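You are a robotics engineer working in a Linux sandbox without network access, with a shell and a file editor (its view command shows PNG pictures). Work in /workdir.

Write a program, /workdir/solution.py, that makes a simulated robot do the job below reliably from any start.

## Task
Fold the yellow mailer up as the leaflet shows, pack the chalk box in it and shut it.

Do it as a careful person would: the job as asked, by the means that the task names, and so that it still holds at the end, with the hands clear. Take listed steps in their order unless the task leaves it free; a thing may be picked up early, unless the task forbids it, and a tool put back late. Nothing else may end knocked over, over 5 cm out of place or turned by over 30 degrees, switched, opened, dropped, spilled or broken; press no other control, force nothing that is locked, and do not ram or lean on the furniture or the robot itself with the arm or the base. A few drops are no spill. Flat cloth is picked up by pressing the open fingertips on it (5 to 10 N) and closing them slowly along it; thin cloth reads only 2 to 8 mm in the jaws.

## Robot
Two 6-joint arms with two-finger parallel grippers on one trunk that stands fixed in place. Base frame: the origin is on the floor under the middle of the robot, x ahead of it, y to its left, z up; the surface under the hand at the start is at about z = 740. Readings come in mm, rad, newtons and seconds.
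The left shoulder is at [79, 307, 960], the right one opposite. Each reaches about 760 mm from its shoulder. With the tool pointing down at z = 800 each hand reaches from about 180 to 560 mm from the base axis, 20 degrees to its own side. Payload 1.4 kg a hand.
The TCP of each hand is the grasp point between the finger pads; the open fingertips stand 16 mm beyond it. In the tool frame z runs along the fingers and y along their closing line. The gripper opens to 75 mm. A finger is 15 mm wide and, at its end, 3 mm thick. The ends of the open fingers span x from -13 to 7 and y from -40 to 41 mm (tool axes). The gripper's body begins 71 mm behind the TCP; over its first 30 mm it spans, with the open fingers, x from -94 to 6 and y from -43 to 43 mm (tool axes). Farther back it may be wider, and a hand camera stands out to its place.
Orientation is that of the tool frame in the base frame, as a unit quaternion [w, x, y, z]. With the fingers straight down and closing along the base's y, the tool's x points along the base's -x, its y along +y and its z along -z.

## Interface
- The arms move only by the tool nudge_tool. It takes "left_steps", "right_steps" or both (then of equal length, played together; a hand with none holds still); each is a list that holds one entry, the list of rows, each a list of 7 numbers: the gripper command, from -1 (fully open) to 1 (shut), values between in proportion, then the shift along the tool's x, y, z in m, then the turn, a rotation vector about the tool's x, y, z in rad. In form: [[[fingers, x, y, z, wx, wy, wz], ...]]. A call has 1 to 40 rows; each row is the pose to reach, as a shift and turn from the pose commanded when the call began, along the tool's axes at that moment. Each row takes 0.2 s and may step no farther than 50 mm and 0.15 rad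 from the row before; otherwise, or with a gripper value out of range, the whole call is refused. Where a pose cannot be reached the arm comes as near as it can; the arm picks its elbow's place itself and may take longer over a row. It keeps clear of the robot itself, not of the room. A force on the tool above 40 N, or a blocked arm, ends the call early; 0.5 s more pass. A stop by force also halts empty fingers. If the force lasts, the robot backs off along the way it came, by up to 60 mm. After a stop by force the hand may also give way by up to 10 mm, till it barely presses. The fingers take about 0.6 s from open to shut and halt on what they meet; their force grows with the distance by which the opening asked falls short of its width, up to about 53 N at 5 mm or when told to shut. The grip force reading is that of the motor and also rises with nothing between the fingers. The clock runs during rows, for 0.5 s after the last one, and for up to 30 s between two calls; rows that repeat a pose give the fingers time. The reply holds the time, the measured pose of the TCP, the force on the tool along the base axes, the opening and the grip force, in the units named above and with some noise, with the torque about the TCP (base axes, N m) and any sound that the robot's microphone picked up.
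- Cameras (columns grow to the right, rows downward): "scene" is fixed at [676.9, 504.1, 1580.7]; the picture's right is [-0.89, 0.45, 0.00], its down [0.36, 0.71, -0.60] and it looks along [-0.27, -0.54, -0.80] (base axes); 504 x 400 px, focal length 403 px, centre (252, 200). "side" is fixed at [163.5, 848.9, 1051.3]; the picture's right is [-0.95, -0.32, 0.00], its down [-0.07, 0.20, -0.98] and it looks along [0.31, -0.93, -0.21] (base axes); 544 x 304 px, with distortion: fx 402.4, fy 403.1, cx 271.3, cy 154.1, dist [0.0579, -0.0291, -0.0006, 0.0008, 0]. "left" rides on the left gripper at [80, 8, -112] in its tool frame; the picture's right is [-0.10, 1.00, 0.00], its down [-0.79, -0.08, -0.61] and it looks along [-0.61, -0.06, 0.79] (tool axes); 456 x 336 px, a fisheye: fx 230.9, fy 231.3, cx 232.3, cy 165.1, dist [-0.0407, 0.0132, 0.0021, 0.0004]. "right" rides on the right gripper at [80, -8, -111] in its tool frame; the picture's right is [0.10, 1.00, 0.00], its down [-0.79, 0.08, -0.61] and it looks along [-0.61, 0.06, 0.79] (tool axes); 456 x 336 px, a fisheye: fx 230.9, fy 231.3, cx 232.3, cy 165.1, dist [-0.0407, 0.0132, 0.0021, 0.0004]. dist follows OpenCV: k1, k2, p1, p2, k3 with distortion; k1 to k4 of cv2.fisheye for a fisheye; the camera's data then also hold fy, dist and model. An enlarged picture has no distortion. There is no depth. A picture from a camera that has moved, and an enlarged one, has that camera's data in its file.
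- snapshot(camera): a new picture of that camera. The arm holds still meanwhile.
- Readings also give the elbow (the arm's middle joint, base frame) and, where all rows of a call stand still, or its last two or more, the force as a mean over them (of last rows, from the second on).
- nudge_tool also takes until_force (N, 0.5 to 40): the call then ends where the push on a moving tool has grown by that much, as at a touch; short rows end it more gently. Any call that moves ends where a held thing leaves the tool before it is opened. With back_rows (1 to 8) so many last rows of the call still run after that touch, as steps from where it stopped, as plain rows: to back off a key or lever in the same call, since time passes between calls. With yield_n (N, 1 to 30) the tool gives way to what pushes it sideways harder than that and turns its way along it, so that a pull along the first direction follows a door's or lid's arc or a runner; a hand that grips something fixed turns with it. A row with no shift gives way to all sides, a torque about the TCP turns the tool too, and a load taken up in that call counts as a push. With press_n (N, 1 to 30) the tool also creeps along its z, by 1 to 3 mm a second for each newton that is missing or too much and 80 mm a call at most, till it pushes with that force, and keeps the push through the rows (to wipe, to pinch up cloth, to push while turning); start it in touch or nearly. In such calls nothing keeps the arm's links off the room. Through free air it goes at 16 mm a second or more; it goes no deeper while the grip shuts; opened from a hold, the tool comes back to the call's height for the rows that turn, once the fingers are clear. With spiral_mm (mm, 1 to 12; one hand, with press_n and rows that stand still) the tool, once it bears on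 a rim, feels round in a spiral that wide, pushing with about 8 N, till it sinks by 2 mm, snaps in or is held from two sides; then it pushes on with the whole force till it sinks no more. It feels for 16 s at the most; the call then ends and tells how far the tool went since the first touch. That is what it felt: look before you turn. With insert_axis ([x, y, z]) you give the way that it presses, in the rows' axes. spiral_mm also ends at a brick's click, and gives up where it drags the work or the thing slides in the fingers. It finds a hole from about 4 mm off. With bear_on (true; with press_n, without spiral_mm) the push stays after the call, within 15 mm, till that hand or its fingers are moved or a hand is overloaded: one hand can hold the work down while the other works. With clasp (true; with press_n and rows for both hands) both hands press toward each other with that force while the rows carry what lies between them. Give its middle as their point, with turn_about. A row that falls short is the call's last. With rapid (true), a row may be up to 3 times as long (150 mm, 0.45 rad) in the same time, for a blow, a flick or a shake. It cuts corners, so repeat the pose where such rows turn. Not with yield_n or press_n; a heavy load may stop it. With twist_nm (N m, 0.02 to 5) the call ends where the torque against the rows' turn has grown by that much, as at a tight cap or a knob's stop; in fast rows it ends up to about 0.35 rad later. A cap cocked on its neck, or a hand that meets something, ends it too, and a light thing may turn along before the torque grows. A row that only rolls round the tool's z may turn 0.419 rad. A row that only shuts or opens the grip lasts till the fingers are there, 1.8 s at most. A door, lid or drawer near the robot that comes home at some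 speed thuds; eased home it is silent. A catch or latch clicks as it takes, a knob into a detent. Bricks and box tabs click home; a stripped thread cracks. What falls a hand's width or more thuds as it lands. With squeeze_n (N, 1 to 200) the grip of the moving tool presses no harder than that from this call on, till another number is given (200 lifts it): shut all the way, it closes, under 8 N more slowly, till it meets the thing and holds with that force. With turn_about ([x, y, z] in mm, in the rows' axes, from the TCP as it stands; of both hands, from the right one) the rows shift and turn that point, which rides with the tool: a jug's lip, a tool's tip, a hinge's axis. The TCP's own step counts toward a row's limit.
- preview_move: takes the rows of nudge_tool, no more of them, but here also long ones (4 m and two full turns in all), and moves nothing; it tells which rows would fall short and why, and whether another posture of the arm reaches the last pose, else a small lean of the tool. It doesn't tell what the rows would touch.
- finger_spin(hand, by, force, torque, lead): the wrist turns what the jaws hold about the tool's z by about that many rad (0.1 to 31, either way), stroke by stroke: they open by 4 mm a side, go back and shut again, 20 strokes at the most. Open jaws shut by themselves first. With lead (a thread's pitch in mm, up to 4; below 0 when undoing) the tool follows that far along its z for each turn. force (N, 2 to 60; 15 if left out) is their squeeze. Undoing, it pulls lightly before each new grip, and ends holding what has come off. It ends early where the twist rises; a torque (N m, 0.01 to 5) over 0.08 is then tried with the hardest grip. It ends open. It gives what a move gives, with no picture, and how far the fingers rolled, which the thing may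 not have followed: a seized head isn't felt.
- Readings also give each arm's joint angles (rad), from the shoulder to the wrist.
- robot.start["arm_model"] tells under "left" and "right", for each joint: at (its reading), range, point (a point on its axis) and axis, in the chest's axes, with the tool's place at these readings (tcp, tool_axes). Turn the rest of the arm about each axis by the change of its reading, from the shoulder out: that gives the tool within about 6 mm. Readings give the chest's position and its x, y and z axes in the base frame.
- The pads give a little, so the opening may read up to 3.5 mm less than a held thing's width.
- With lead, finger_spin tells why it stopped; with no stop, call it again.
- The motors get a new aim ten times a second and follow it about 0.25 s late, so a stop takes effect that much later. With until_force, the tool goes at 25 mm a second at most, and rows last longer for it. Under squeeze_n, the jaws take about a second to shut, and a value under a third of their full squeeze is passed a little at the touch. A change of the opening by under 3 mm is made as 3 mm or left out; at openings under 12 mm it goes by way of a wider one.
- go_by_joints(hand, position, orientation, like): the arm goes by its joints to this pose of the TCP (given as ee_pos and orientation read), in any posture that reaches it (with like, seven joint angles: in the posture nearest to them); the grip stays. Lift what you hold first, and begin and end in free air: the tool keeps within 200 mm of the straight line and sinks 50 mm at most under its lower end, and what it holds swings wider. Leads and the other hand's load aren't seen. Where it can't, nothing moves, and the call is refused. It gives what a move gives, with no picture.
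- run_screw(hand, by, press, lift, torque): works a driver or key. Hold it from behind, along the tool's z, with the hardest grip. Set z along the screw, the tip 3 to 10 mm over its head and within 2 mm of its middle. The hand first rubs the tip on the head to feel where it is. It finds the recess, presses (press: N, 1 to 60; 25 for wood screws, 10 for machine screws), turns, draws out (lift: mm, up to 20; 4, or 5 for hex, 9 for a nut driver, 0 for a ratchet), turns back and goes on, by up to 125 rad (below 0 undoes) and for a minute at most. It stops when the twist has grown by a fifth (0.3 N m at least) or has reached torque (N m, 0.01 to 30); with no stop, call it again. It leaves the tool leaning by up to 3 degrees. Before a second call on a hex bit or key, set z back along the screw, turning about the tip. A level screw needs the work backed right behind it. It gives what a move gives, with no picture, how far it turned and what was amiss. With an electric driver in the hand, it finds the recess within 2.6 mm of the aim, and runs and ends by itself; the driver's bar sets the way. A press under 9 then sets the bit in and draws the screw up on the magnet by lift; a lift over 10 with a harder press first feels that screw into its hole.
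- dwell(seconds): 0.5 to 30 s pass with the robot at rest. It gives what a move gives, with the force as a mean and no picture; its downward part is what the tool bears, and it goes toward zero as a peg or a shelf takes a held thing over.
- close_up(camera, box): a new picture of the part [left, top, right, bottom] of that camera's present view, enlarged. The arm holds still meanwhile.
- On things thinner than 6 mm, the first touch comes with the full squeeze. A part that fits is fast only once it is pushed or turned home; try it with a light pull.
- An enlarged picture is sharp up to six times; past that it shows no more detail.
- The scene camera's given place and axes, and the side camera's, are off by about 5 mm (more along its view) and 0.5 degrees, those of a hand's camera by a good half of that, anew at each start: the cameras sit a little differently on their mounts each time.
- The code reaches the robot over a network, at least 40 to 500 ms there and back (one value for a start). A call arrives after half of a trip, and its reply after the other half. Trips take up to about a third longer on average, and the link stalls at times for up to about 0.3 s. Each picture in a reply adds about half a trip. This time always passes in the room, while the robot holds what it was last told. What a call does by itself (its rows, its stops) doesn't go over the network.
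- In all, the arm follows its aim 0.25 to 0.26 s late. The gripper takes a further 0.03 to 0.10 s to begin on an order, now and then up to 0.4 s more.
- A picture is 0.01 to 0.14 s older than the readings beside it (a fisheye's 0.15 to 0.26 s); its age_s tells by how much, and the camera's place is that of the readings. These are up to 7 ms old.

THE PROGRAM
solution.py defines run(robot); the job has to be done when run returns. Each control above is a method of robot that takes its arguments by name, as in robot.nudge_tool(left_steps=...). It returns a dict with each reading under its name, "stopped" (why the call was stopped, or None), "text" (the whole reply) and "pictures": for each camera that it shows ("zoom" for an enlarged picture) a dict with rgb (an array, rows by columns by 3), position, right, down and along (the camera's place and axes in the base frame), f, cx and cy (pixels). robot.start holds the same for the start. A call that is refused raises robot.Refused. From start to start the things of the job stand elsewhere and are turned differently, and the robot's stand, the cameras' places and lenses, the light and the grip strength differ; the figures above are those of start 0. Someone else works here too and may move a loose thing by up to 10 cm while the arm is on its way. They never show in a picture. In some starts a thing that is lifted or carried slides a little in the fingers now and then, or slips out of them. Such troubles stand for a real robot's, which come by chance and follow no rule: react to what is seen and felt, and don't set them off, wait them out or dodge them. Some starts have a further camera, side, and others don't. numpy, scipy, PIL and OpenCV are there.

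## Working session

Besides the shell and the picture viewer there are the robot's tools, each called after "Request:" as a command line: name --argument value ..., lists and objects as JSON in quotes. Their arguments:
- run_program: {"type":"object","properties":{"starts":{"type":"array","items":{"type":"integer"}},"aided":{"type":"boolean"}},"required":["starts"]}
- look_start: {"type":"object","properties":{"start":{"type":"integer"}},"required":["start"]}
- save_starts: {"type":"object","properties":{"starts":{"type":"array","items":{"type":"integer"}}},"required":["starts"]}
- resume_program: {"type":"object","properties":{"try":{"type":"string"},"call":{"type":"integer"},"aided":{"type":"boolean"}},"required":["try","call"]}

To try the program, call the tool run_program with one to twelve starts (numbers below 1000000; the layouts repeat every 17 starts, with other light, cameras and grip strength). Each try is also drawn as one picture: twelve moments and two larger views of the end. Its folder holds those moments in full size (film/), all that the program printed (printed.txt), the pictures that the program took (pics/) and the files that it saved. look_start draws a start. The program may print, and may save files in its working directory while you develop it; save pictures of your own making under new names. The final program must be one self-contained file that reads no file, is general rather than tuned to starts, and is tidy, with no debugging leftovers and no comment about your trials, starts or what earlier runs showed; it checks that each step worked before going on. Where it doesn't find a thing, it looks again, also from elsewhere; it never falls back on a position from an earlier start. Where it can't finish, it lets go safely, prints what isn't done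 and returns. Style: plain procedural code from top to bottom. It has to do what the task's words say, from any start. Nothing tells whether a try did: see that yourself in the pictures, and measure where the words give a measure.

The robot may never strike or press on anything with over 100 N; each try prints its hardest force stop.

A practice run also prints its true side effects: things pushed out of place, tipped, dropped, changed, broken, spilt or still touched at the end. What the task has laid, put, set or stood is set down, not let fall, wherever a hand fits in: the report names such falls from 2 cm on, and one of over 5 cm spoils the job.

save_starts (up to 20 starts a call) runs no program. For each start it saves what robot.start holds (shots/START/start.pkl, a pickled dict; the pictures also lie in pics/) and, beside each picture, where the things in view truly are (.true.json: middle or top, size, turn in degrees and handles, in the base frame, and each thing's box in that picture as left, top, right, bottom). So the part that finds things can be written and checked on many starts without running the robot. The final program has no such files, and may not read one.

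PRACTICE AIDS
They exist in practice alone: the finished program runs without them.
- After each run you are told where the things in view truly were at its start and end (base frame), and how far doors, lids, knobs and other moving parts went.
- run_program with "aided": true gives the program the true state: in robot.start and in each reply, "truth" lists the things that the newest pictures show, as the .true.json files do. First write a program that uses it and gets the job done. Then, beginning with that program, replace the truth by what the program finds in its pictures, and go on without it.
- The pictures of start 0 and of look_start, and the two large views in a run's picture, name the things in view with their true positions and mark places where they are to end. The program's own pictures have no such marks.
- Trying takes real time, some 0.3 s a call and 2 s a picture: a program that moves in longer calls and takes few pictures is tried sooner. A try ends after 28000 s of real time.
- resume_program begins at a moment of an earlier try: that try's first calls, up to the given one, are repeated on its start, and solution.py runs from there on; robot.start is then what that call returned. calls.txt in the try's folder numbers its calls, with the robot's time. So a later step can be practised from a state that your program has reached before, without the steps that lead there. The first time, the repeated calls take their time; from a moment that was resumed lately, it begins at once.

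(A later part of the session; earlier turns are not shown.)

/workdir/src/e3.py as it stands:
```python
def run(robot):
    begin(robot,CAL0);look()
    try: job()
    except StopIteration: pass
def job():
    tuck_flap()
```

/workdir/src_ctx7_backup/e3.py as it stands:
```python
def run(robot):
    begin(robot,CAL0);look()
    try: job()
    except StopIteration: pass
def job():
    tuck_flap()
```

```bash
cd /workdir; cat p/03_model.py p/06_look.py p/dev.py
```

```text
# ---------------------------------------------------------------- the mailer's panels

CARD = 1.6  # thickness
CHALK = np.array([100.0, 52.0, 24.0])


def make_panel(parent, hinge, axis, outline):
    """A panel as it lies in the flat blank, with points along its rim and over its face."""
    outline = np.array(outline, float)
    turning = np.sign(cv2.contourArea(outline.astype('f4'), True))
    rim, outward = [], []
    for a, b in zip(outline, np.roll(outline, -1, 0)):
        n = int(round(np.linalg.norm(b - a) / 5))
        rim += [[*(a + (b - a) * (k + 0.5) / n), CARD / 2] for k in range(n)]
        outward += [turning * unit([b[1] - a[1], a[0] - b[0], 0])] * n
    corner = outline.min(0) - 2
    mask = np.zeros(np.ceil(2 * (outline.max(0) + 2 - corner)).astype(int)[::-1], 'u1')
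    cv2.fillPoly(mask, [np.round(2 * (outline - corner)).astype('i4')], 1)
    rows, columns = np.nonzero(mask[20::40, 20::40])
    face = np.c_[corner + 10 + 20 * np.c_[columns, rows], np.full(len(rows), CARD / 2)]
    return SimpleNamespace(parent=parent, hinge=np.array([*hinge, CARD / 2]), axis=np.array([*axis, 0.0]),
                           rim=np.array(rim), outward=np.array(outward), face=face, corner=corner, mask=mask)


def make_panels():
    def whole(half):
        return half + [(x, -y) for x, y in half[::-1]]

    notch = [(-107.2, 10.5), (-101.8, 9.1), (-98, 5.2), (-96.7, 0)]
    flap = [(217.6, 82.6), (241, 82.6), (249.6, 80.9), (256.9, 76), (261.8, 68.7), (263.5, 60)]
    ear = np.array([(57.8, 93.3), (58.5, 140.6), (62.2, 143.8), (90.2, 143.8), (104.3, 118.8), (106.2, 93.3)])
    outer = np.array([(-56, 95.6), (-56, 147.2), (56, 147.2), (56, 95.6)])
    top = np.array([(-53.3, 147.2), (-53.2, 152.6), (53.2, 152.6), (53.3, 147.2)])
    inner = [(53.2, 152.6), (50.6, 201.2), (39.5, 201.2), (38, 202.8), (21.5, 202.8), (20, 201.2)]
    inner = np.array(inner + [(-x, y) for x, y in inner[::-1]])
    wing = np.array([(110, 87.2), (112, 96), (117.3, 104.7), (124, 111.3), (132, 117.5), (156, 130.1),
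                     (196.6, 130.1), (212, 87.2)])
    panels = {
        'floor': make_panel(None, (0, 0), (1, 0), whole([(-56, 95.6), (56, 95.6)])),
        'front': make_panel('floor', (-56, 0), (0, 1), whole([(-56, 93.1), (-107.2, 93.1)] + notch)),
        'back': make_panel('floor', (56, 0), (0, -1), whole([(56, 93.1), (107.9, 93.1)])),
        'lid': make_panel('back', (107.9, 0), (0, -1), whole([(107.9, 87.2), (217.6, 87.2)])),
        'flap': make_panel('lid', (217.6, 0), (0, -1), whole(flap)),
    }
    for side, s in SIDE.items():
        for name, parent, y, outline in (('front ear', 'front', 93.3, ear * [-1, 1]), ('back ear', 'back', 93.3, ear),
                                         ('outer', 'floor', 95.6, outer), ('top', side + ' outer', 147.7, top),
                                         ('inner', side + ' top', 152.6, inner), ('wing', 'lid', 87.4, wing)):
            panels[f'{side} {name}'] = make_panel(parent, (0, y * s), (s, 0), outline * [1, s])
    return panels


PANELS = make_panels()
FLAT = {name: 0.0 for name in PANELS if name != 'floor'}
RIM = {key: np.vstack([getattr(panel, key) for panel in PANELS.values()]) for key in ('rim', 'outward')}
RIM_PANEL = np.repeat(np.arange(len(PANELS)), [len(panel.rim) for panel in PANELS.values()])


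def lineage(name):
    """A panel, the one that it hangs on, and so on, short of the floor."""
    return [] if name == 'floor' else [name] + lineage(PANELS[name].parent)


def hanging_on(name):
    """Which of the panels move with this one."""
    return [name in lineage(other) for other in PANELS]


def rise_of(name):
    """How steeply a panel rises from the table."""
    return sum(S.angles[crease] for crease in lineage(name))


def panel_frames(mailer, angles):
    """For each panel, the motion that takes it from the flat blank to its place."""
    frames = {'floor': mailer}
    for name, angle in angles.items():
        panel = PANELS[name]
        frames[name] = frames[panel.parent] @ about(panel.hinge, rotv(panel.axis * np.radians(angle)))
    return frames


def frame_of(name, **angles):
    """A panel's frame as the mailer stands now, or with other angles at some creases."""
    return panel_frames(S.mailer, {**S.angles, **angles})[name]


def carry(frames, panels, points):
    """Points of the flat blank, each moved with its own panel."""
    T = np.array(list(frames.values()))[panels]
    return np.einsum('nij,nj->ni', T[:, :3, :3], points) + T[:, :3, 3]


def card_points():
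    frames = panel_frames(S.mailer, S.angles)
    return np.vstack([place(frames[name], np.vstack([panel.rim, panel.face])) for name, panel in PANELS.items()])


def on_panel(name, points):
    panel = PANELS[name]
    cells = np.round(2 * (points[..., :2] - panel.corner)).astype(int)
    return panel.mask[np.clip(cells[..., 1], 0, panel.mask.shape[0] - 1),
                      np.clip(cells[..., 0], 0, panel.mask.shape[1] - 1)] > 0


def first_hit(frames, eye, points):
    """Along the rays from the eye through the points: how far beyond each the card is met, and its normal there."""
    share, normals = np.full(len(points), 99.0), np.zeros(points.shape)
    for name, frame in frames.items():
        origin, rays = place(inv(frame), eye), (points - eye) @ frame[:3, :3]
        t = np.clip((CARD / 2 - origin[2]) / (rays[:, 2] + 1e-9), -1, 99)
        hit = (t > 0) & (t < share) & on_panel(name, origin + t[:, None] * rays)
        share[hit], normals[hit] = t[hit], frame[:3, 2] * np.sign(origin[2])
    return (share - 1) * np.linalg.norm(points - eye, axis=1), normals


# ---------------------------------------------------------------- looking

# For each new look: the hands' lean, how far and how much turned the mailer is sought, and how well it has to fit.
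LOOKS = ((0, 32, 8), 120, 30, 0.72), ((0, 15, 15), 260, 180, 0.67), ((0, 40, 20), 60, 18, 0.6)


def take_views(hands, lean):
    """Pictures of the mailer from these hands, raised beside it, and from the fixed camera."""
    card, things = card_points(), obstacles(*set(HANDS) - set(hands))
    target = (card.min(0) + card.max(0)) / 2
    goals = {h: viewpoint(h, target, lean, np.clip(target[1], -60, 140), (330, 380, 440), things) for h in hands}
    travel({h: HOME[h] if T is None else T for h, T in goals.items()}, dict.fromkeys(hands, 0), hold=2)
    return [hand_view(h) for h in hands] + [scene_view(target, 250)]


def likeliest_angle(views, mailer, angles, name):
    def score(angle):
        trial = {**angles, name: angle}
        found, missed = map(np.sum, support(views, mailer, trial, 3.5))
        return found - missed + 2 * yellow_covered(views, mailer, trial) - 0.1 * abs(angle - angles[name])

    trials = np.arange(-60 if name.endswith('ear') else -6, 112, 3 if name in ('back', 'lid') else 6)
    return max([angles[name], *trials], key=score)


def interpret(views, mailer, angles):
    """How well the mailer can be made to suit the views, from 0 to 1, and its place and angles for that."""
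    def evidence(name, angles):
        return [count[hanging_on(name)].sum() for count in support(views, mailer, angles, 3.5)]

    doubts = dict.fromkeys(angles, 3)
    mailer, angles = fit_mailer(views, mailer, angles, {}, (16, 8))
    for name in angles:
        found, missed = evidence(name, angles)
        if name in S.bending or missed > found + 10 and not name.endswith('top'):
            trial = {**angles, name: likeliest_angle(views, mailer, angles, name)}
            if name in S.bending or evidence(name, trial)[0] > 1.5 * found + 20:
                angles, doubts[name] = trial, 15
    mailer, angles = fit_mailer(views, mailer, angles, doubts, (6, 4, 3))
    found, missed = map(np.sum, support(views, mailer, angles))
    left_over = np.mean([yellow_left_over(view, mailer, angles) for view in views if view.camera in HANDS])
    return found / (found + missed + 15) - left_over, mailer, angles


def look(hands=HANDS):
    """See where the mailer stands now and how it is bent, above all at the creases last worked on."""
    for lean, span, turn, enough in LOOKS:
        S.views = views = take_views(hands, lean)
        seen = interpret(views, S.mailer, S.angles)
        if seen[0] < 0.8:
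            moved = search_mailer(views, S.angles, S.mailer, span, turn, 8 + span / 25)[0]
            seen = max(seen, interpret(views, moved, S.angles), key=lambda seen: seen[0])
        seen = checked(views, S.bending, seen)  #dev
        if seen[0] > 0.5:
            S.mailer = seen[1]
        if seen[0] > enough:
            S.angles, S.bending = seen[2], ()
            return
    raise Setback('the mailer is not recognised')


def find_blank():
    """Find the flat blank anywhere before the robot."""
    for lean in ((0, 15, 15), (0, 30, 25), (-40, 10, 25)):
        views = [S.scene] + [hand_view(h) for h in HANDS]
        mailer, score = search_mailer(views, FLAT, on_table(370, 100, 0), 280, 180, 20)
        note(f'blank score {score:.2f}')  #dev
        if score > 0.7:
            S.mailer = fit_mailer(views, search_mailer(views, FLAT, mailer, 20, 6, 5)[0], FLAT, {}, (25, 12))[0]
            S.far = max(S.far, card_points()[:, 0].max() + 20)
            return
        travel({h: aim(h, BASE, [340, 150, 960], *lean) for h in HANDS}, hold=1)
        S.scene = make_view('scene', S.robot.snapshot(camera='scene')['pictures']['scene'])
    raise Setback('the mailer is not found')


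def align_scene_camera():
    park(*HANDS)
    sighting = sight_blank(scene_view(place(S.mailer, [60, 0, 0]), 280), S.mailer, (30, 18, 10, 6, 4, 3))
    note(f'scene {sighting.good} {sighting.camera[:3, 3] - sighting.view.given[:3, 3]}')  #dev
    if sighting.good:
        S.scene_error = sighting.camera @ inv(sighting.view.given)


def green_patch(view):
    """The outline of the largest green patch in a view, laid at the height of the chalk box's top."""
    corner, cell, top = np.array([130, -480]), 1.5, TABLE + CHALK[2]
    rows, columns = np.mgrid[:620, :440]
    pixels, inside = project(view, np.dstack([corner + cell * np.dstack([columns, rows]), np.full(rows.shape, top)]))
    green = cv2.morphologyEx((sample(view.green, pixels) * inside > 0).astype('u1'), cv2.MORPH_CLOSE, np.ones((9, 9)))
    blobs = cv2.findContours(green, cv2.RETR_EXTERNAL, cv2.CHAIN_APPROX_NONE)[0]
    hull = max(map(cv2.convexHull, blobs), key=cv2.contourArea, default=None)
    return None if hull is None or cv2.contourArea(hull) * cell ** 2 < 600 else corner + cell * hull[:, 0]


def chalk_in(view):
    """The pose of the chalk box, if the view shows the whole of it lying flat."""
    hull, eye, top = green_patch(view), view.pose[:3, 3], TABLE + CHALK[2]
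    ways = np.array([(cosd(a), sind(a)) for a in range(0, 360, 10)])
    if hull is None:
        return None

    def errors(x):
        corners = x[:2] + np.array([(1, 1), (1, -1), (-1, 1), (-1, -1)]) * CHALK[:2] / 2 @ rz(x[2])[:2, :2].T
        feet = eye[:2] + (corners - eye[:2]) * (eye[2] - top) / (eye[2] - TABLE)
        return (np.vstack([corners, feet]) @ ways.T).max(0) + x[3] - (hull @ ways.T).max(0)

    fit = min((least_squares(errors, [*hull.mean(0), heading, 0], loss='soft_l1') for heading in (0, 60, 120)),
              key=lambda fit: fit.cost)
    note(f'chalk {view.camera} {fit.x} worst {np.abs(fit.fun).max():.1f}', level=2)  #dev
    return on_table(*fit.x[:3]) if np.abs(fit.fun).max() < 4.5 and abs(fit.x[3] + 2) < 3.5 else None


import gzip, pickle, glob, time, os, traceback
np.set_printoptions(precision=1, suppress=True, linewidth=200)
D = SimpleNamespace(log=None, true={}, shown={}, things={}, calls=0, gauge=BASE, level=1, n=0, skip_to=None, stop_at=None, lean=False, seen={}, t0=time.time())
def short(k): return 'flap' if k == 'tuck flap' else k.replace('lid wing', 'wing').replace('wall top', 'top').replace(' wall', '')
def truth_mailer(things):
    LOC={'back wall':([82,0],[56,0]),'front wall':([-81.7,0],[-56,0]),'lid':([162.8,0],[107.9,0]),'tuck flap':([240.8,0],[217.8,0])}
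    for n,s in (('left',1),('right',-1)):
        LOC.update({n+' back ear':([80.4,117.7*s],[82.5,93.35*s]),n+' front ear':([-80.4,117.8*s],[-82.5,93.35*s]),n+' inner wall':([0,178.1*s],[0,152.6*s]),n+' outer wall':([0,121.9*s],[0,95.7*s]),n+' wall top':([0,150.3*s],[0,147.8*s]),n+' lid wing':([164.9,106.8*s],[162,87.5*s])})
    T={t['name']:t for t in things};m=T['yellow mailer'];A=[[0,0]];B=[m['centre'][:2]]
    flat=all(abs(t.get('now',0))<2 for n,t in T.items() if n.startswith('yellow'))
    for n,(c,p) in LOC.items():
        t=T.get('yellow mailer '+n)
        if t and flat: A+=[c,p];B+=[t['centre'][:2],t['pivot'][:2]]
        elif t and ('outer' in n or n in('back wall','front wall')): A+=[p];B+=[t['pivot'][:2]]
    A=np.array(A,float);B=np.array(B,float)
    if len(A)<3: return on_table(*m['centre'][:2],m['yaw']+90)
    a=A-A.mean(0);b=B-B.mean(0);th=np.degrees(np.arctan2((a[:,0]*b[:,1]-a[:,1]*b[:,0]).sum(),(a*b).sum()))
    return on_table(*(B.mean(0)-rz(th)[:2,:2]@A.mean(0)),th)
def log(*a):
    if D.log: print(*a, file=D.log, flush=True)
def absorb(r):
    if 'truth' not in r: return
    for t in r['truth']:
        n = t['name']
        if n.startswith('yellow') and 'now' in t: D.true[short(n[14:])] = t['now']
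        if n == 'chalk box':
            if n in D.things and np.linalg.norm(np.subtract(t['centre'], D.things[n]['centre'])) > 3: log('   chalk now', t['centre'], t['yaw'], t['tilt'])
        D.things[n] = t
    if any(t['name'] == 'yellow mailer' for t in r['truth']):
        M = truth_mailer(r['truth'])
        if hasattr(D, 'M') and gap(M, D.M)[0] > 8: log('   mailer now', M[:2, 3], round(heading_of(M)))
        D.M = M
class Spy:
    def __init__(s, robot): s.r = robot; s.start = robot.start; s.Refused = robot.Refused
    def __getattr__(s, name):
        def call(**kw):
            r = getattr(s.r, name)(**kw); D.calls += 1; D.clock = r.get('clock', getattr(D, 'clock', 0)); absorb(r)
            if r.get('stopped'): log('STOP', r['stopped'][:110])
            for k in r:
                if k.startswith(('left hand', 'right hand', 'heard')): log('KEY', k[:10], str(r[k])[:200])
            return r
        return call
def abbr(k): return k if ' ' not in k else ''.join(w[0] for w in k.split())
def note(tag, *hs, level=1, frame=None):
    if level > D.level or not D.log: return
    M = frame if frame is not None else S.mailer if S.mailer is not None else BASE
    o = [f"{S.reading['clock']:.0f} {tag}"]
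    for h in hs:
        H = inv(M) @ hand(h); f = np.array(S.reading[h + '_ft_force']) @ M[:3, :3]
        o.append(f"{h[0].upper()}{place(H, TIP).round().astype(int)} F{f.round().astype(int)}" + (f" op{opening(h):.1f}" if opening(h) > .3 else ''))
    t = {k: v for k, v in D.true.items() if abs(v - D.shown.get(k, 0)) > 1.5}; D.shown.update(t)
    if t: o.append(' '.join(f"{abbr(k)}={v:.0f}" for k, v in sorted(t.items())))
    log(re.sub(r'\[ +', '[', re.sub(' +', ' ', ' | '.join(o))))
def peek(tag, *hs, level=1):
    if level <= D.level and D.log and D.true: S.robot.snapshot(camera='scene')
    note(tag, *hs, level=level)
def slim(v): return SimpleNamespace(camera=v.camera, lens=v.lens, q=v.q, given=v.given, pose=v.pose, clear=np.packbits(v.card != 0))
def dump(kind, x):
    if not D.log: return
    D.n += 1
    if kind == 'survey': x = dict(mailer=x.mailer, views=[slim(s.view) for s in x.sightings])
    pickle.dump(dict(data=x, M=getattr(D, 'M', None), gauge=D.gauge, true=dict(D.true), errors=S.errors, clock=S.reading['clock']), gzip.open(f'{kind}{D.n:03d}.pkl', 'wb', 1))
def bare(surveys):
    return [SimpleNamespace(mailer=u.mailer, sightings=[SimpleNamespace(view=SimpleNamespace(camera=s.view.camera, q=s.view.q, given=s.view.given), relative=s.relative, good=s.good, weights=s.weights) for s in u.sightings]) for u in surveys]
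def checkpoint(step, *args):
    """Says whether to do this step."""
    name = ' '.join([step.__name__, *args])
    if D.skip_to:
        if name != D.skip_to: return False
        D.skip_to = None
    log(f'== {name} call {D.calls} t {S.reading["clock"]:.0f} real {time.time() - D.t0:.0f}')
    if D.log:
        s = {k: v for k, v in vars(S).items() if k not in ('robot', 'reading', 'surveys', 'scene', 'views')}
        if step.__name__ == 'pack_chalk': s['views'] = [SimpleNamespace(lens=v.lens, pose=v.pose, green=v.green) for v in S.views]
        if hasattr(S, 'scene'): s['scene'] = SimpleNamespace(camera='scene', lens={**S.scene.lens, 'rgb': S.scene.lens['rgb'][..., :1] * 0}, pose=S.scene.pose, card=S.scene.card.astype('i1'))
        s['surveys'] = bare(S.surveys); s['reading'] = {k: v for k, v in S.reading.items() if k not in ('pictures', 'truth')}
        pickle.dump((name, s, {k: v for k, v in vars(D).items() if k not in ('log', 't0', 'level', 'skip_to', 'stop_at', 'lean')}), gzip.open(f'cp{D.calls:04d}_{name.replace(" ", "_")}.pkl', 'wb', 1))
    if name == D.stop_at: raise StopIteration
    return True
def set_gauge():
    if hasattr(D, 'M'): D.gauge = S.mailer @ inv(D.M); note(f'gauge {S.mailer[:2, 3] - D.M[:2, 3]} {heading_of(D.gauge):.1f}')
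def compare(mailer, angles):
    if not hasattr(D, 'M'): return ''
    E = inv(D.gauge @ D.M) @ mailer
    bad = {k: (round(angles[k]), round(v)) for k, v in D.true.items() if abs(angles[k] - v) > 3}
    return f"err{E[:2, 3]} {heading_of(E):.1f} " + ' '.join(f'{abbr(k)}:{a}/{b}' for k, (a, b) in bad.items())
def checked(views, changed, seen):
    dump('look', dict(views=[slim(v) for v in views], changed=changed, mailer=S.mailer, angles=dict(S.angles), seen=seen))
    q, mailer, angles = seen
    t = '' if D.true else ' '.join(f'{abbr(k)}={v:.0f}' for k, v in angles.items() if abs(v - D.seen.get(k, 0)) > 2.5 or k in changed and len(changed) < 5); D.seen = dict(angles)
    note(f'look{D.n} q{q:.2f} M{mailer[:2, 3].round().astype(int)} {heading_of(mailer):.0f} {t}' + compare(mailer, angles))
    if D.lean and D.true:
        M = D.gauge @ D.M
        wrong = [k for k in angles if abs(angles[k] - D.true.get(k, 0)) > 14 and 'top' not in k and 'inner' not in k]
        off = gap(M, mailer)[0] > 6 or gap(M, mailer)[1] > .05
        if wrong or off or q < .6:
            log('LEAN', wrong, off)
            return 1, M if off else mailer, {k: D.true.get(k, 0) for k in angles}
    return seen
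run_job, begin_job = run, begin
def dev_run(robot, level=1, stop_at=None, lean=False, cp=None, instead=None):
    global begin
    D.log, D.level, D.stop_at, D.lean = open('log.txt', 'w'), level, stop_at, lean
    r = robot.start
    if r['clock'] == 0: absorb(r)
    else:
        name, s, d = pickle.load(gzip.open(glob.glob(f'/workdir/runs/{cp}*.pkl')[0], 'rb'))
        vars(S).update(s); vars(D).update(d); D.skip_to = instead or name; log('resumed', name, d['clock'], r['clock'], r.get('left_ee_pos'), s['reading']['left_ee_pos'])
        def begin(robot): S.robot = robot
    try: run_job(Spy(robot)); log(f'END t {D.clock:.0f} real {time.time() - D.t0:.0f}')
    except StopIteration: print('stopped at', stop_at)
    except Exception: log(traceback.format_exc()); print('crashed')
```

```bash
cd /workdir; sed -n '/== tuck_flap/,$p' runs/065_start7/log.txt | cut -c1-190 | grep -v "chalk now" | head -50; ls runs/065_start7; ls runs/065_start7/film; tail -5 runs/065_start7/calls.txt
```

```text
== tuck_flap call 623 t 1361 real 2174
1390 guided | L[63 -1 42] F[4 -1 0] | R[-25 -8 60] F[2 2 2] op51.7 | flap=106 lid=77
1408 pressed | L[64 0 44] F[-2 0 0] | R[-25 -5 54] F[0 -2 18] op71.1 | back=89 flap=97 front=84 lid=82
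   mailer now [376.    8.6] -1
1429 look37 q0.92 M[394 6] -1 err[-0.5 -0.2] -0.3 front:91/88 flap:83/97 | front=88 lid=77
LEAN ['flap'] False
1429 SETBACK the lid has not stayed shut | L[-52 87 176] F[0 0 0] | R[-49 -80 174] F[-2 0 0]
1441 look38 q0.92 M[393 6] -1 err[-0.9 0.2] -0.1 
1465 guided | L[62 0 43] F[-5 0 2] | R[-30 -10 59] F[0 2 2] op51.9 | back=92 flap=81 front=91 lid=83
1482 pressed | L[63 0 42] F[1 0 0] | R[-32 -10 48] F[-1 -1 16] op72.0 | flap=54 lid=87
1503 look39 q0.87 M[394 8] 2 err[-0.4 0.2] 0.1 | flap=58 lid=55
1503 SETBACK the lid has not stayed shut | L[-66 85 174] F[2 0 0] | R[-73 -83 174] F[1 0 0]
1514 look40 q0.86 M[393 9] 2 err[-1.3 1. ] 0.4 
1537 guided | L[63 0 42] F[4 0 -1] | R[-25 -7 58] F[-4 -1 7] op51.7 | back=90 flap=105 lid=78
1554 pressed | L[64 0 44] F[-1 0 0] | R[-23 -3 54] F[2 -1 18] op71.2 | flap=97 front=84 lid=83
   mailer now [357.    1.6] -1
1575 look41 q0.91 M[374 -1] -1 err[-0.7 0.1] 0.1 flap:101/96 | front=88 lid=79
1575 SETBACK the lid has not stayed shut | L[-50 92 175] F[1 -1 0] | R[-49 -74 174] F[0 0 0]
1588 look42 q0.92 M[374 -1] -1 err[-1. -0.2] 0.2 flap:101/96
1611 guided | L[64 0 45] F[2 0 0] | R[-29 -10 60] F[2 4 0] op52.1 | flap=74 front=91 lid=84
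1628 pressed | L[63 1 43] F[0 0 0] | R[-34 -12 47] F[-2 -2 16] op72.4 | back=92 flap=52 lid=87
1649 look43 q0.88 M[376 3] 2 err[-0.5 0.1] -0.0 | flap=57 lid=55
1649 SETBACK the lid has not stayed shut | L[-68 81 175] F[1 0 0] | R[-74 -84 175] F[1 1 0]
1660 look44 q0.85 M[375 4] 3 err[-0.9 0.8] 0.4 
END t 1667 real 2756
calls.txt
cp0587_crease_flap.pkl
cp0601_flatten_wings.pkl
cp0612_lower_lid.pkl
cp0623_tuck_flap.pkl
film
film.png
log.txt
look034.pkl
look035.pkl
look036.pkl
look037.pkl
look038.pkl
look039.pkl
look040.pkl
look041.pkl
look042.pkl
look043.pkl
look044.pkl
pics
printed.txt
solution.py
00_0s.png
01_51s.png
02_134s.png
03_205s.png
04_384s.png
05_534s.png
06_819s.png
07_1127s.png
08_1308s.png
09_1408s.png
10_1554s.png
11_1667s.png
748 1660.4 s nudge_tool
749 1660.5 s snapshot
750 1660.8 s snapshot
751 1661.0 s close_up
752 1667.1 s nudge_tool
```

```bash
cd /workdir; ls runs/058*; cat runs/058*/printed.txt | cut -c1-190 | tail -30; cat runs/058*/log.txt 2>/dev/null | cut -c1-190 | tail -40
```

```text
calls.txt
film
film.png
hist.pkl
log.txt
pics
printed.txt
solution.py
resumed /workdir/runs/056_start0/hist.pkl
733.3 ready | L[65.8 -0.4 38.3] p8 F[ 9  1 -5] my0.0 op0.0 g40 | R[-21.8   6.4 142.9] p-0 F[-4 -3 -1] my0.0 op51.3 g0 | 
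    right e [3.6 2.7 4.5] fix [2.5 1.9 3.2]
    left e [-1.1 -0.4  2.8] fix [-0.8 -0.3  2. ]
734.8 tuck | L[63.6  0.1 41. ] p9 F[ 3  0 -1] my0.0 op0.0 g41 | R[-28.5   5.3 118.7] p1 F[1 1 0] my0.1 op51.3 g0 | l=46 flap=58
    right e [1.2 0.4 1.8] fix [3.3 2.2 4.4]
    left e [-0.9  0.2 -1.7] fix [-1.4 -0.2  0.8]
736.2 tuck | L[63.4 -0.5 45.6] p9 F[ 5  0 -2] my-0.0 op0.0 g41 | R[-35.5   7.6 100.2] p0 F[4 3 1] my0.1 op51.3 g0 | l=55 flap=62
    right e [ 1.9  3.2 -1.9] fix [4.7 4.4 3.1]
    left e [-0.9  0.2 -0.6] fix [-2.1 -0.1  0.3]
737.5 tuck | L[63.4 -0.5 44.5] p9 F[ 5 -1 -2] my-0.0 op0.0 g40 | R[-34.9   4.8  92.6] p0 F[-1 -1  1] my0.1 op51.3 g0 | l=58 flap=69
    right e [4.  2.9 0.3] fix [7.4 6.4 3.3]
    left e [-2.3 -0.3  0.1] fix [-3.7 -0.3  0.4]
738.9 tuck | L[64.8 -0.  43.8] p8 F[10 -2 -4] my0.1 op0.0 g41 | R[-32.5   5.1  86.6] p1 F[-4 -3  1] my0.1 op51.3 g0 | l=60 flap=78
    right e [-0.6 -1.6 -1.1] fix [7.  5.3 2.5]
    left e [-1.  -0.3  0.6] fix [-4.4 -0.5  0.8]
740.2 tuck | L[63.5 -0.1 43.3] p8 F[ 8 -1 -2] my0.0 op0.0 g41 | R[-23.2   9.6  85.4] p-0 F[3 3 1] my0.2 op51.6 g2 | flap=93
    right e [ 2.8  2.6 -0.1] fix [9.  7.2 2.4]
    left e [ 1.  -0.4 -2.7] fix [-3.7 -0.7 -1.2]
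741.3 tuck | L[61.4  0.  46.6] p11 F[-1  0  1] my-0.0 op0.0 g41 | R[-22.2   5.4  83.1] p1 F[-7 -4  1] my0.0 op51.6 g2 | flap=106
    right e [-3.1 -1.2  1.6] fix [6.9 6.3 3.5]
    left e [ 0.8  0.5 -1.1] fix [-3.2 -0.4 -2. ]
742.4 tuck | L[61.7 -0.9 45. ] p10 F[-4  0  2] my-0.0 op0.0 g41 | R[-16.5   9.1  78.1] p-1 F[1 1 1] my0.2 op51.6 g2 | l=62 flap=114 | M[0.8 2.6] -1 t0
    right e [-4.6 -3.1  0.3] fix [3.6 4.2 3.8]
    left e [-0.3  0.2 -0. ] fix [-3.4 -0.2 -2. ]
743.7 tuck | L[62.8 -0.6 43.8] p9 F[ 4 -1 -1] my-0.0 op0.0 g40 | R[-18.2  10.2  71.4] p-8 F[2 4 1] my0.1 op51.6 g1 | l=68 | M[0.8 2.6] -1 t0
    right e [-1.7 -1.5 -0. ] fix [2.4 3.1 3.8]
    left e [ 2.5  0.  -1.7] fix [-1.6 -0.2 -3.1]
745.1 tuck | L[60.  -0.4 45.5] p11 F[-8  0  4] my-0.0 op0.0 g41 | R[-23.6   8.2  66.3] p-12 F[0 2 0] my0.1 op51.6 g1 | l=71 flap=108 | M[0.  2.8] -1 t0
    right e [-1.9 -1.9 -1.4] fix [1.1 1.8 2.8]
    left e [-0.5 -0.2  0.3] fix [-2.  -0.3 -2.9]
746.4 tuck | L[63.  -0.1 43.5] p9 F[5 0 1] my-0.0 op0.0 g41 | R[-26.1   7.9  60.6] p-17 F[1 2 1] my0.1 op51.6 g1 | l=76 flap=105 | M[0.  2.8] -1 t0
748.9 free | L[65.5 -0.2 45.1] p9 F[ 2  0 -2] my-0.0 op0.0 g41 | R[-31.2   8.3  55. ] p-15 F[0 0 3] my-0.1 op71.6 g1 | flap=99 | M[-3.  3.] -1 t0
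750.5 down 84 | L[65.1 -0.3 45.5] p9 F[0 0 1] my0.0 op0.0 g40 | R[-35.5   6.8  43.4] p-14 F[0 0 3] my-0.1 op71.6 g0 | l=91 flap=89 | M[-4.  2.] -1 t0
752.4 down 92 | L[65.1 -0.3 45.3] p9 F[1 0 0] my-0.0 op0.0 g41 | R[-34.5   6.1  42.6] p-14 F[-1 -2  7] my-0.3 op71.8 g1 |  | M[-4.  2.] -1 t0
755.0 down 93 | L[65.  -0.3 45.3] p9 F[ 0  0 -1] my-0.0 op0.0 g41 | R[-34.7   7.4  43. ] p-14 F[-1  0 13] my-0.5 op71.8 g2 |  | M[-4.  2.] -1 t0
771.2 off | L[ 75.7 129.   52.3] p10 F[-1 -1  0] my0.0 op0.0 g41 | R[-38.9   8.9 127.1] p-14 F[-1  0 -2] my-0.0 op71.6 g0 |  | M[-4.  2.] -1 t0
792.0 shut | L[ 75.7 129.2  52. ] p10 F[ 0  0 -1] my0.0 op0.0 g41 | R[-38.8   9.4 127.8] p-14 F[1 0 0] my0.0 op71.6 g0 |  | M[-4.  2.] -1 t0
```

```bash
cd /workdir; sed -n '1,/== tuck_flap/p' runs/065_start7/log.txt | cut -c1-190 | grep -v "chalk now" | head -50; cat e3.py; cat p/04_vision.py
```

```text
resumed flatten_wings 1250.1 1250.7 [316.3, 103.4, 1000.8] [316.3, 103.2, 1000.8]
== crease_flap call 587 t 1250 real 1956
1269 flap | R[53 3 163] F[0 1 10] op1.1 | flap=97
1281 look34 q0.85 M[405 6] 1 err[-1.1 1.3] 0.1 lw:65/61 rbe:86/90 flap:100/54 | flap=54
LEAN ['flap'] False
== flatten_wings call 601 t 1281 real 2025
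1308 flat | L[57 57 109] F[0 1 1] op4.9 | R[58 -57 110] F[-1 -1 1] op4.4 | lw=172 rw=172
1317 look35 q0.88 M[411 10] 0 err[-1.6 0.9] 0.2 | lw=95 rw=95
== lower_lid call 612 t 1317 real 2093
1352 lowered | R[-28 -3 82] F[1 0 2] | back=92 lid=74
1361 look36 q0.80 M[412 11] 1 err[-1.3 1.4] 0.5 | lid=44
== tuck_flap call 623 t 1361 real 2174
exec(open('ev.py').read())
files=sys.argv[1:]
for f in files:
    x=load(f);S.bending=x.changed;t=time.time()
    q,m,a=interpret(x.views,x.mailer,dict(x.angles))
    def bad(a): return ' '.join(f'{abbr(k)}:{a[k]:.0f}/{v:.0f}' for k,v in x.true.items() if abs(a[k]-v)>(2.9 if k in('front','back','lid') else 5))
    E=inv(x.M)@m
    print(f[9:-4].replace('/look',':'),len(x.views),f'q{x.seen[0]:.2f}>{q:.2f} e{np.linalg.norm(E[:2,3]):.0f}',bad(x.seen[2]),'=>',bad(a),flush=True)
# ---------------------------------------------------------------- pictures

def project(view, points, camera=None):
    """Pixels of points of the base frame, and whether they lie in the picture."""
    lens = view.lens
    x, y, z = np.moveaxis(place(inv(view.pose if camera is None else camera), points), -1, 0)
    if lens.get('model') == 'fisheye':
        radius = np.hypot(x, y) + 1e-9
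        angle = np.arctan2(radius, z)
        scale, ahead = angle * np.polyval([*lens['dist'][::-1], 1], angle ** 2) / radius, angle < 1.0
    else:
        scale, ahead = 1 / np.maximum(z, 20), z > 20
    u = lens['cx'] - 0.5 + lens['f'] * x * scale
    v = lens['cy'] - 0.5 + lens.get('fy', lens['f']) * y * scale
    height, width = lens['rgb'].shape[:2]
    return np.stack([u, v], -1), ahead & (u > 2) & (u < width - 3) & (v > 2) & (v < height - 3)


def sample(image, pixels):
    return cv2.remap(image, pixels.astype('f4'), None, cv2.INTER_LINEAR)


def hidden_by_robot(view):
    parts = [] if view.camera in HANDS else [block((-60, 186), (-425, 425), (810, 872))]
    for h in HANDS:
        gripper = [place(hand(h), part) for part in hand_parts(opening(h))]
        parts += gripper[:4]
        if h != view.camera:
            q = S.reading[h + '_joint angles']
            joints = place(correction(h, q), chain(h, q)[2])
            ball = 42 * unit(block(*[(-1, 1)] * 3))
            parts += gripper[4:] + [np.vstack([a + ball, (a + b) / 2 + ball, b + ball]) for a, b in zip(joints, joints[1:])]
    mask = np.zeros(view.lens['rgb'].shape[:2], 'u1')
    for part in parts:
        pixels, inside = project(view, part)
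        if inside.any() or place(inv(view.pose), part)[:, 2].min() > 20:
            cv2.fillConvexPoly(mask, cv2.convexHull(np.clip(pixels, -9999, 9999).astype('i4')), 1)
    return cv2.dilate(mask, np.ones((5, 5))) > 0


def camera_pose(view):
    """Where the camera of a view truly stood, by the errors found so far."""
    if view.camera == 'scene':
        return S.scene_error @ view.given
    errors = S.errors[view.camera]
    return correction(view.camera, view.q) @ view.given @ pose(errors[6:9], rotv(np.radians(errors[9:12])))


def make_view(camera, lens):
    """A picture with its colours sorted: card is 1 on yellow, -1 off it, and 0 where the robot hides the scene."""
    view = SimpleNamespace(camera=camera, lens=lens, q=S.reading.get(camera + '_joint angles'),
                           given=from_axes(lens['position'], [lens['right'], lens['down'], lens['along']]))
    view.pose = camera_pose(view)
    red, green, blue = cv2.split(cv2.GaussianBlur(lens['rgb'].astype('f4'), (0, 0), 0.8))
    clear = (~hidden_by_robot(view)).astype('f4')
    yellow = (np.minimum(red, green) - blue > 0.28 * (red + 8)) & (green < red)
    view.card = np.where(yellow, clear, -clear)
    view.green = np.where((green > 1.3 * red + 2) & (green > 1.12 * blue), clear, -clear)
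    view.yellowness, view.light = (red + green) / 2 - blue, np.log(red + green + 20)
    return view


def hand_view(h):
    return make_view(h, S.robot.snapshot(camera=h)['pictures'][h])


def scene_view(middle, radius):
    """An enlarged picture from the fixed camera of what lies round a point."""
    (u, v), _ = project(S.scene, middle)
    height, width = S.scene.card.shape
    half = min(0.5, radius * S.scene.lens['f'] / np.linalg.norm(middle - S.scene.pose[:3, 3]) / height)
    u, v = np.clip(u / width, half, 1 - half), np.clip(v / height, half, 1 - half)
    box = [int(width * (u - half)), int(height * (v - half)), int(width * (u + half)), int(height * (v + half))]
    return make_view('scene', S.robot.close_up(camera='scene', box=box)['pictures']['zoom'])


# ---------------------------------------------------------------- fitting the panels to the pictures

def find_edges(view, frames, reach, camera=None):
    """Pair the rim points that should show in a view with the edges found within reach (mm) of them.

    A rim shows either against the room (outline) or against card that is lit differently.
    """
    eye = (view.pose if camera is None else camera)[:3, 3]
    points = carry(frames, RIM_PANEL, RIM['rim'])
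    outward = carry(frames, RIM_PANEL, RIM['rim'] + RIM['outward']) - points
    normal = carry(frames, RIM_PANEL, RIM['rim'] + UP) - points
    along = np.cross(normal, outward)
    across = unit(np.cross(along, points - eye))
    across *= np.sign((across * outward).sum(1))[:, None]
    face = CARD / 2 * np.sign((across * normal).sum(1))[:, None]
    edge = points + face * normal
    pixels, shown = project(view, edge, camera)
    shown &= first_hit(frames, eye, points - 1.5 * outward)[0] > -3
    behind, behind_normal = first_hit(frames, eye, edge + 3 * across)
    outline = (behind > 999) & (first_hit(frames, eye, edge + 6 * across)[0] > 999)
    facing = normal * np.sign(((eye - points) * normal).sum(1))[:, None]
    shown &= outline | (behind < 999) & ((behind_normal * facing).sum(1) < 0.85)
    shown &= (across * outward).sum(1) > 0.15

    tangent = unit(project(view, edge + along, camera)[0] - pixels)
    direction = np.c_[tangent[:, 1], -tangent[:, 0]]
    scale = ((project(view, edge + across, camera)[0] - pixels) * direction).sum(1)
    direction, scale = direction * np.sign(scale)[:, None], np.abs(scale)
    half = int(2 * reach * np.median(scale)) + 7
    offsets = np.arange(-half, half + 1) / 2
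    lines = pixels[:, None] + offsets[:, None] * direction[:, None]
    card, yellowness, light = (sample(image, lines) for image in (view.card, view.yellowness, view.light))
    shown &= np.abs(card[:, half - 4]) + np.abs(card[:, half + 4]) > 1.2

    inner, outer, offsets = card[:, :-10], card[:, 10:], offsets[5:-5]
    drop = (yellowness[:, 3:-7] - yellowness[:, 7:-3]) / (np.abs(yellowness[:, :-10]) + 10)
    shade = np.abs(light[:, 3:-7] - light[:, 7:-3])
    strength = np.where(outline[:, None], drop, 2 * shade)
    fitting = (inner > 0.5) & (outer * np.where(outline, -1, 1)[:, None] > 0.5) & (strength > 0.12)
    peaks = fitting[:, 1:-1] & (strength[:, 1:-1] >= strength[:, :-2]) & (strength[:, 1:-1] >= strength[:, 2:])
    best = (peaks * strength[:, 1:-1] / (1 + (2 * offsets[1:-1] / offsets[-1]) ** 2)).argmax(1) + 1
    a, b, c = (strength[np.arange(len(best)), best + k] for k in (-1, 0, 1))
    offset = offsets[best] + np.clip((a - c) / (4 * (a - 2 * b + c) - 1e-6), -0.3, 0.3)
    found = shown & peaks.any(1)
    weight = np.where(outline, 1, 0.5)
    return SimpleNamespace(panels=RIM_PANEL[found], points=(RIM['rim'] + face * UP)[found],
                           pixels=(pixels + offset[:, None] * direction)[found],
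                           gauge=(direction * (weight / (scale + 1e-6))[:, None])[found],
                           found=np.bincount(RIM_PANEL, weight * found, len(PANELS)),
                           missed=np.bincount(RIM_PANEL, weight ** 2 * (shown & ~found), len(PANELS)))


def edge_errors(view, frames, edges, camera=None):
    """By how many mm the rim points miss their edges."""
    return ((project(view, carry(frames, edges.panels, edges.points), camera)[0] - edges.pixels) * edges.gauge).sum(1)


def soften(errors, scale):
    """Errors whose squares grow only slowly beyond scale, so that wrong pairs do little harm."""
    return np.sign(errors) * np.sqrt(np.log1p((errors / scale) ** 2))


def search_mailer(views, angles, around, span, turn, step=12):
    """The place within span (mm) and turn of around at which the most of the mailer lies on yellow."""
    frames = panel_frames(BASE, angles)
    points = np.vstack([place(frames[name], panel.face) for name, panel in PANELS.items()])
    grid = np.arange(-(span // step), span // step + 1) * step
    spots = around[:3, 3] + np.array([(x, y, 0) for x in grid for y in grid])
    best = -np.inf, around
    for heading in heading_of(around) + np.linspace(-turn, turn, 2 * int(turn / 6) + 1):
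        score = 0
        for view in views:
            pixels, inside = project(view, spots[:, None] + points @ rz(heading).T)
            score = score + (sample(view.card, pixels) * inside).mean(1)
        if score.max() > best[0]:
            best = score.max(), pose(spots[score.argmax()], rz(heading))
    return best[1], best[0]


def fit_mailer(views, mailer, angles, doubts, reaches):
    """Refine the mailer's place, and those angles for which a doubt (degrees) is given."""
    def unpack(x):
        changed = {name: angles[name] + change for name, change in zip(doubts, x[3:])}
        return mailer @ pose([x[0], x[1], 0], rz(x[2] / 2)), {**angles, **changed}

    def errors(x):
        frames = panel_frames(*unpack(x))
        misses = np.concatenate([edge_errors(view, frames, found) for view, found in zip(views, edges)])
        return np.r_[soften(misses, max(1, reach / 4)), 2 * x / spread]

    x, spread = np.zeros(3 + len(doubts)), np.array([20, 20, 20, *doubts.values()])
    for reach in reaches:
        edges = [find_edges(view, panel_frames(*unpack(x)), reach) for view in views]
        x = least_squares(errors, x, max_nfev=6, x_scale=3.0).x
    return unpack(x)


def silhouette(view, frames):
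    """The pixels of a view that the panels cover."""
    mask = np.zeros(view.card.shape, 'u1')
    pixels = np.round(project(view, carry(frames, RIM_PANEL, RIM['rim']))[0].clip(-9999, 9999)).astype('i4')
    for k in range(len(PANELS)):
        cv2.fillPoly(mask, [pixels[RIM_PANEL == k]], 1)
    return mask


def yellow_covered(views, mailer, angles):
    """How many more square cm of yellow than of other things the panels cover in the views."""
    frames = panel_frames(mailer, angles)
    return sum(view.card[silhouette(view, frames) > 0].sum() * (gap(view.pose, mailer)[0] / view.lens['f'] / 10) ** 2
               for view in views)


def yellow_left_over(view, mailer, angles):
    """The share of the yellow patch round the mailer that its panels do not account for."""
    mask = silhouette(view, panel_frames(mailer, angles))
    labels = cv2.connectedComponents((view.card > 0).astype('u1'))[1]
    patch = np.isin(labels, labels[mask > 0]) & (labels > 0)
    return (patch & (cv2.dilate(mask, np.ones((7, 7))) == 0)).sum() / (patch.sum() + 500)


def support(views, mailer, angles, reach=2):
    """For each panel, how many of the expected edges are found, and how many are missed."""
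    edges = [find_edges(view, panel_frames(mailer, angles), reach) for view in views]
    return sum(found.found for found in edges), sum(found.missed for found in edges)
```

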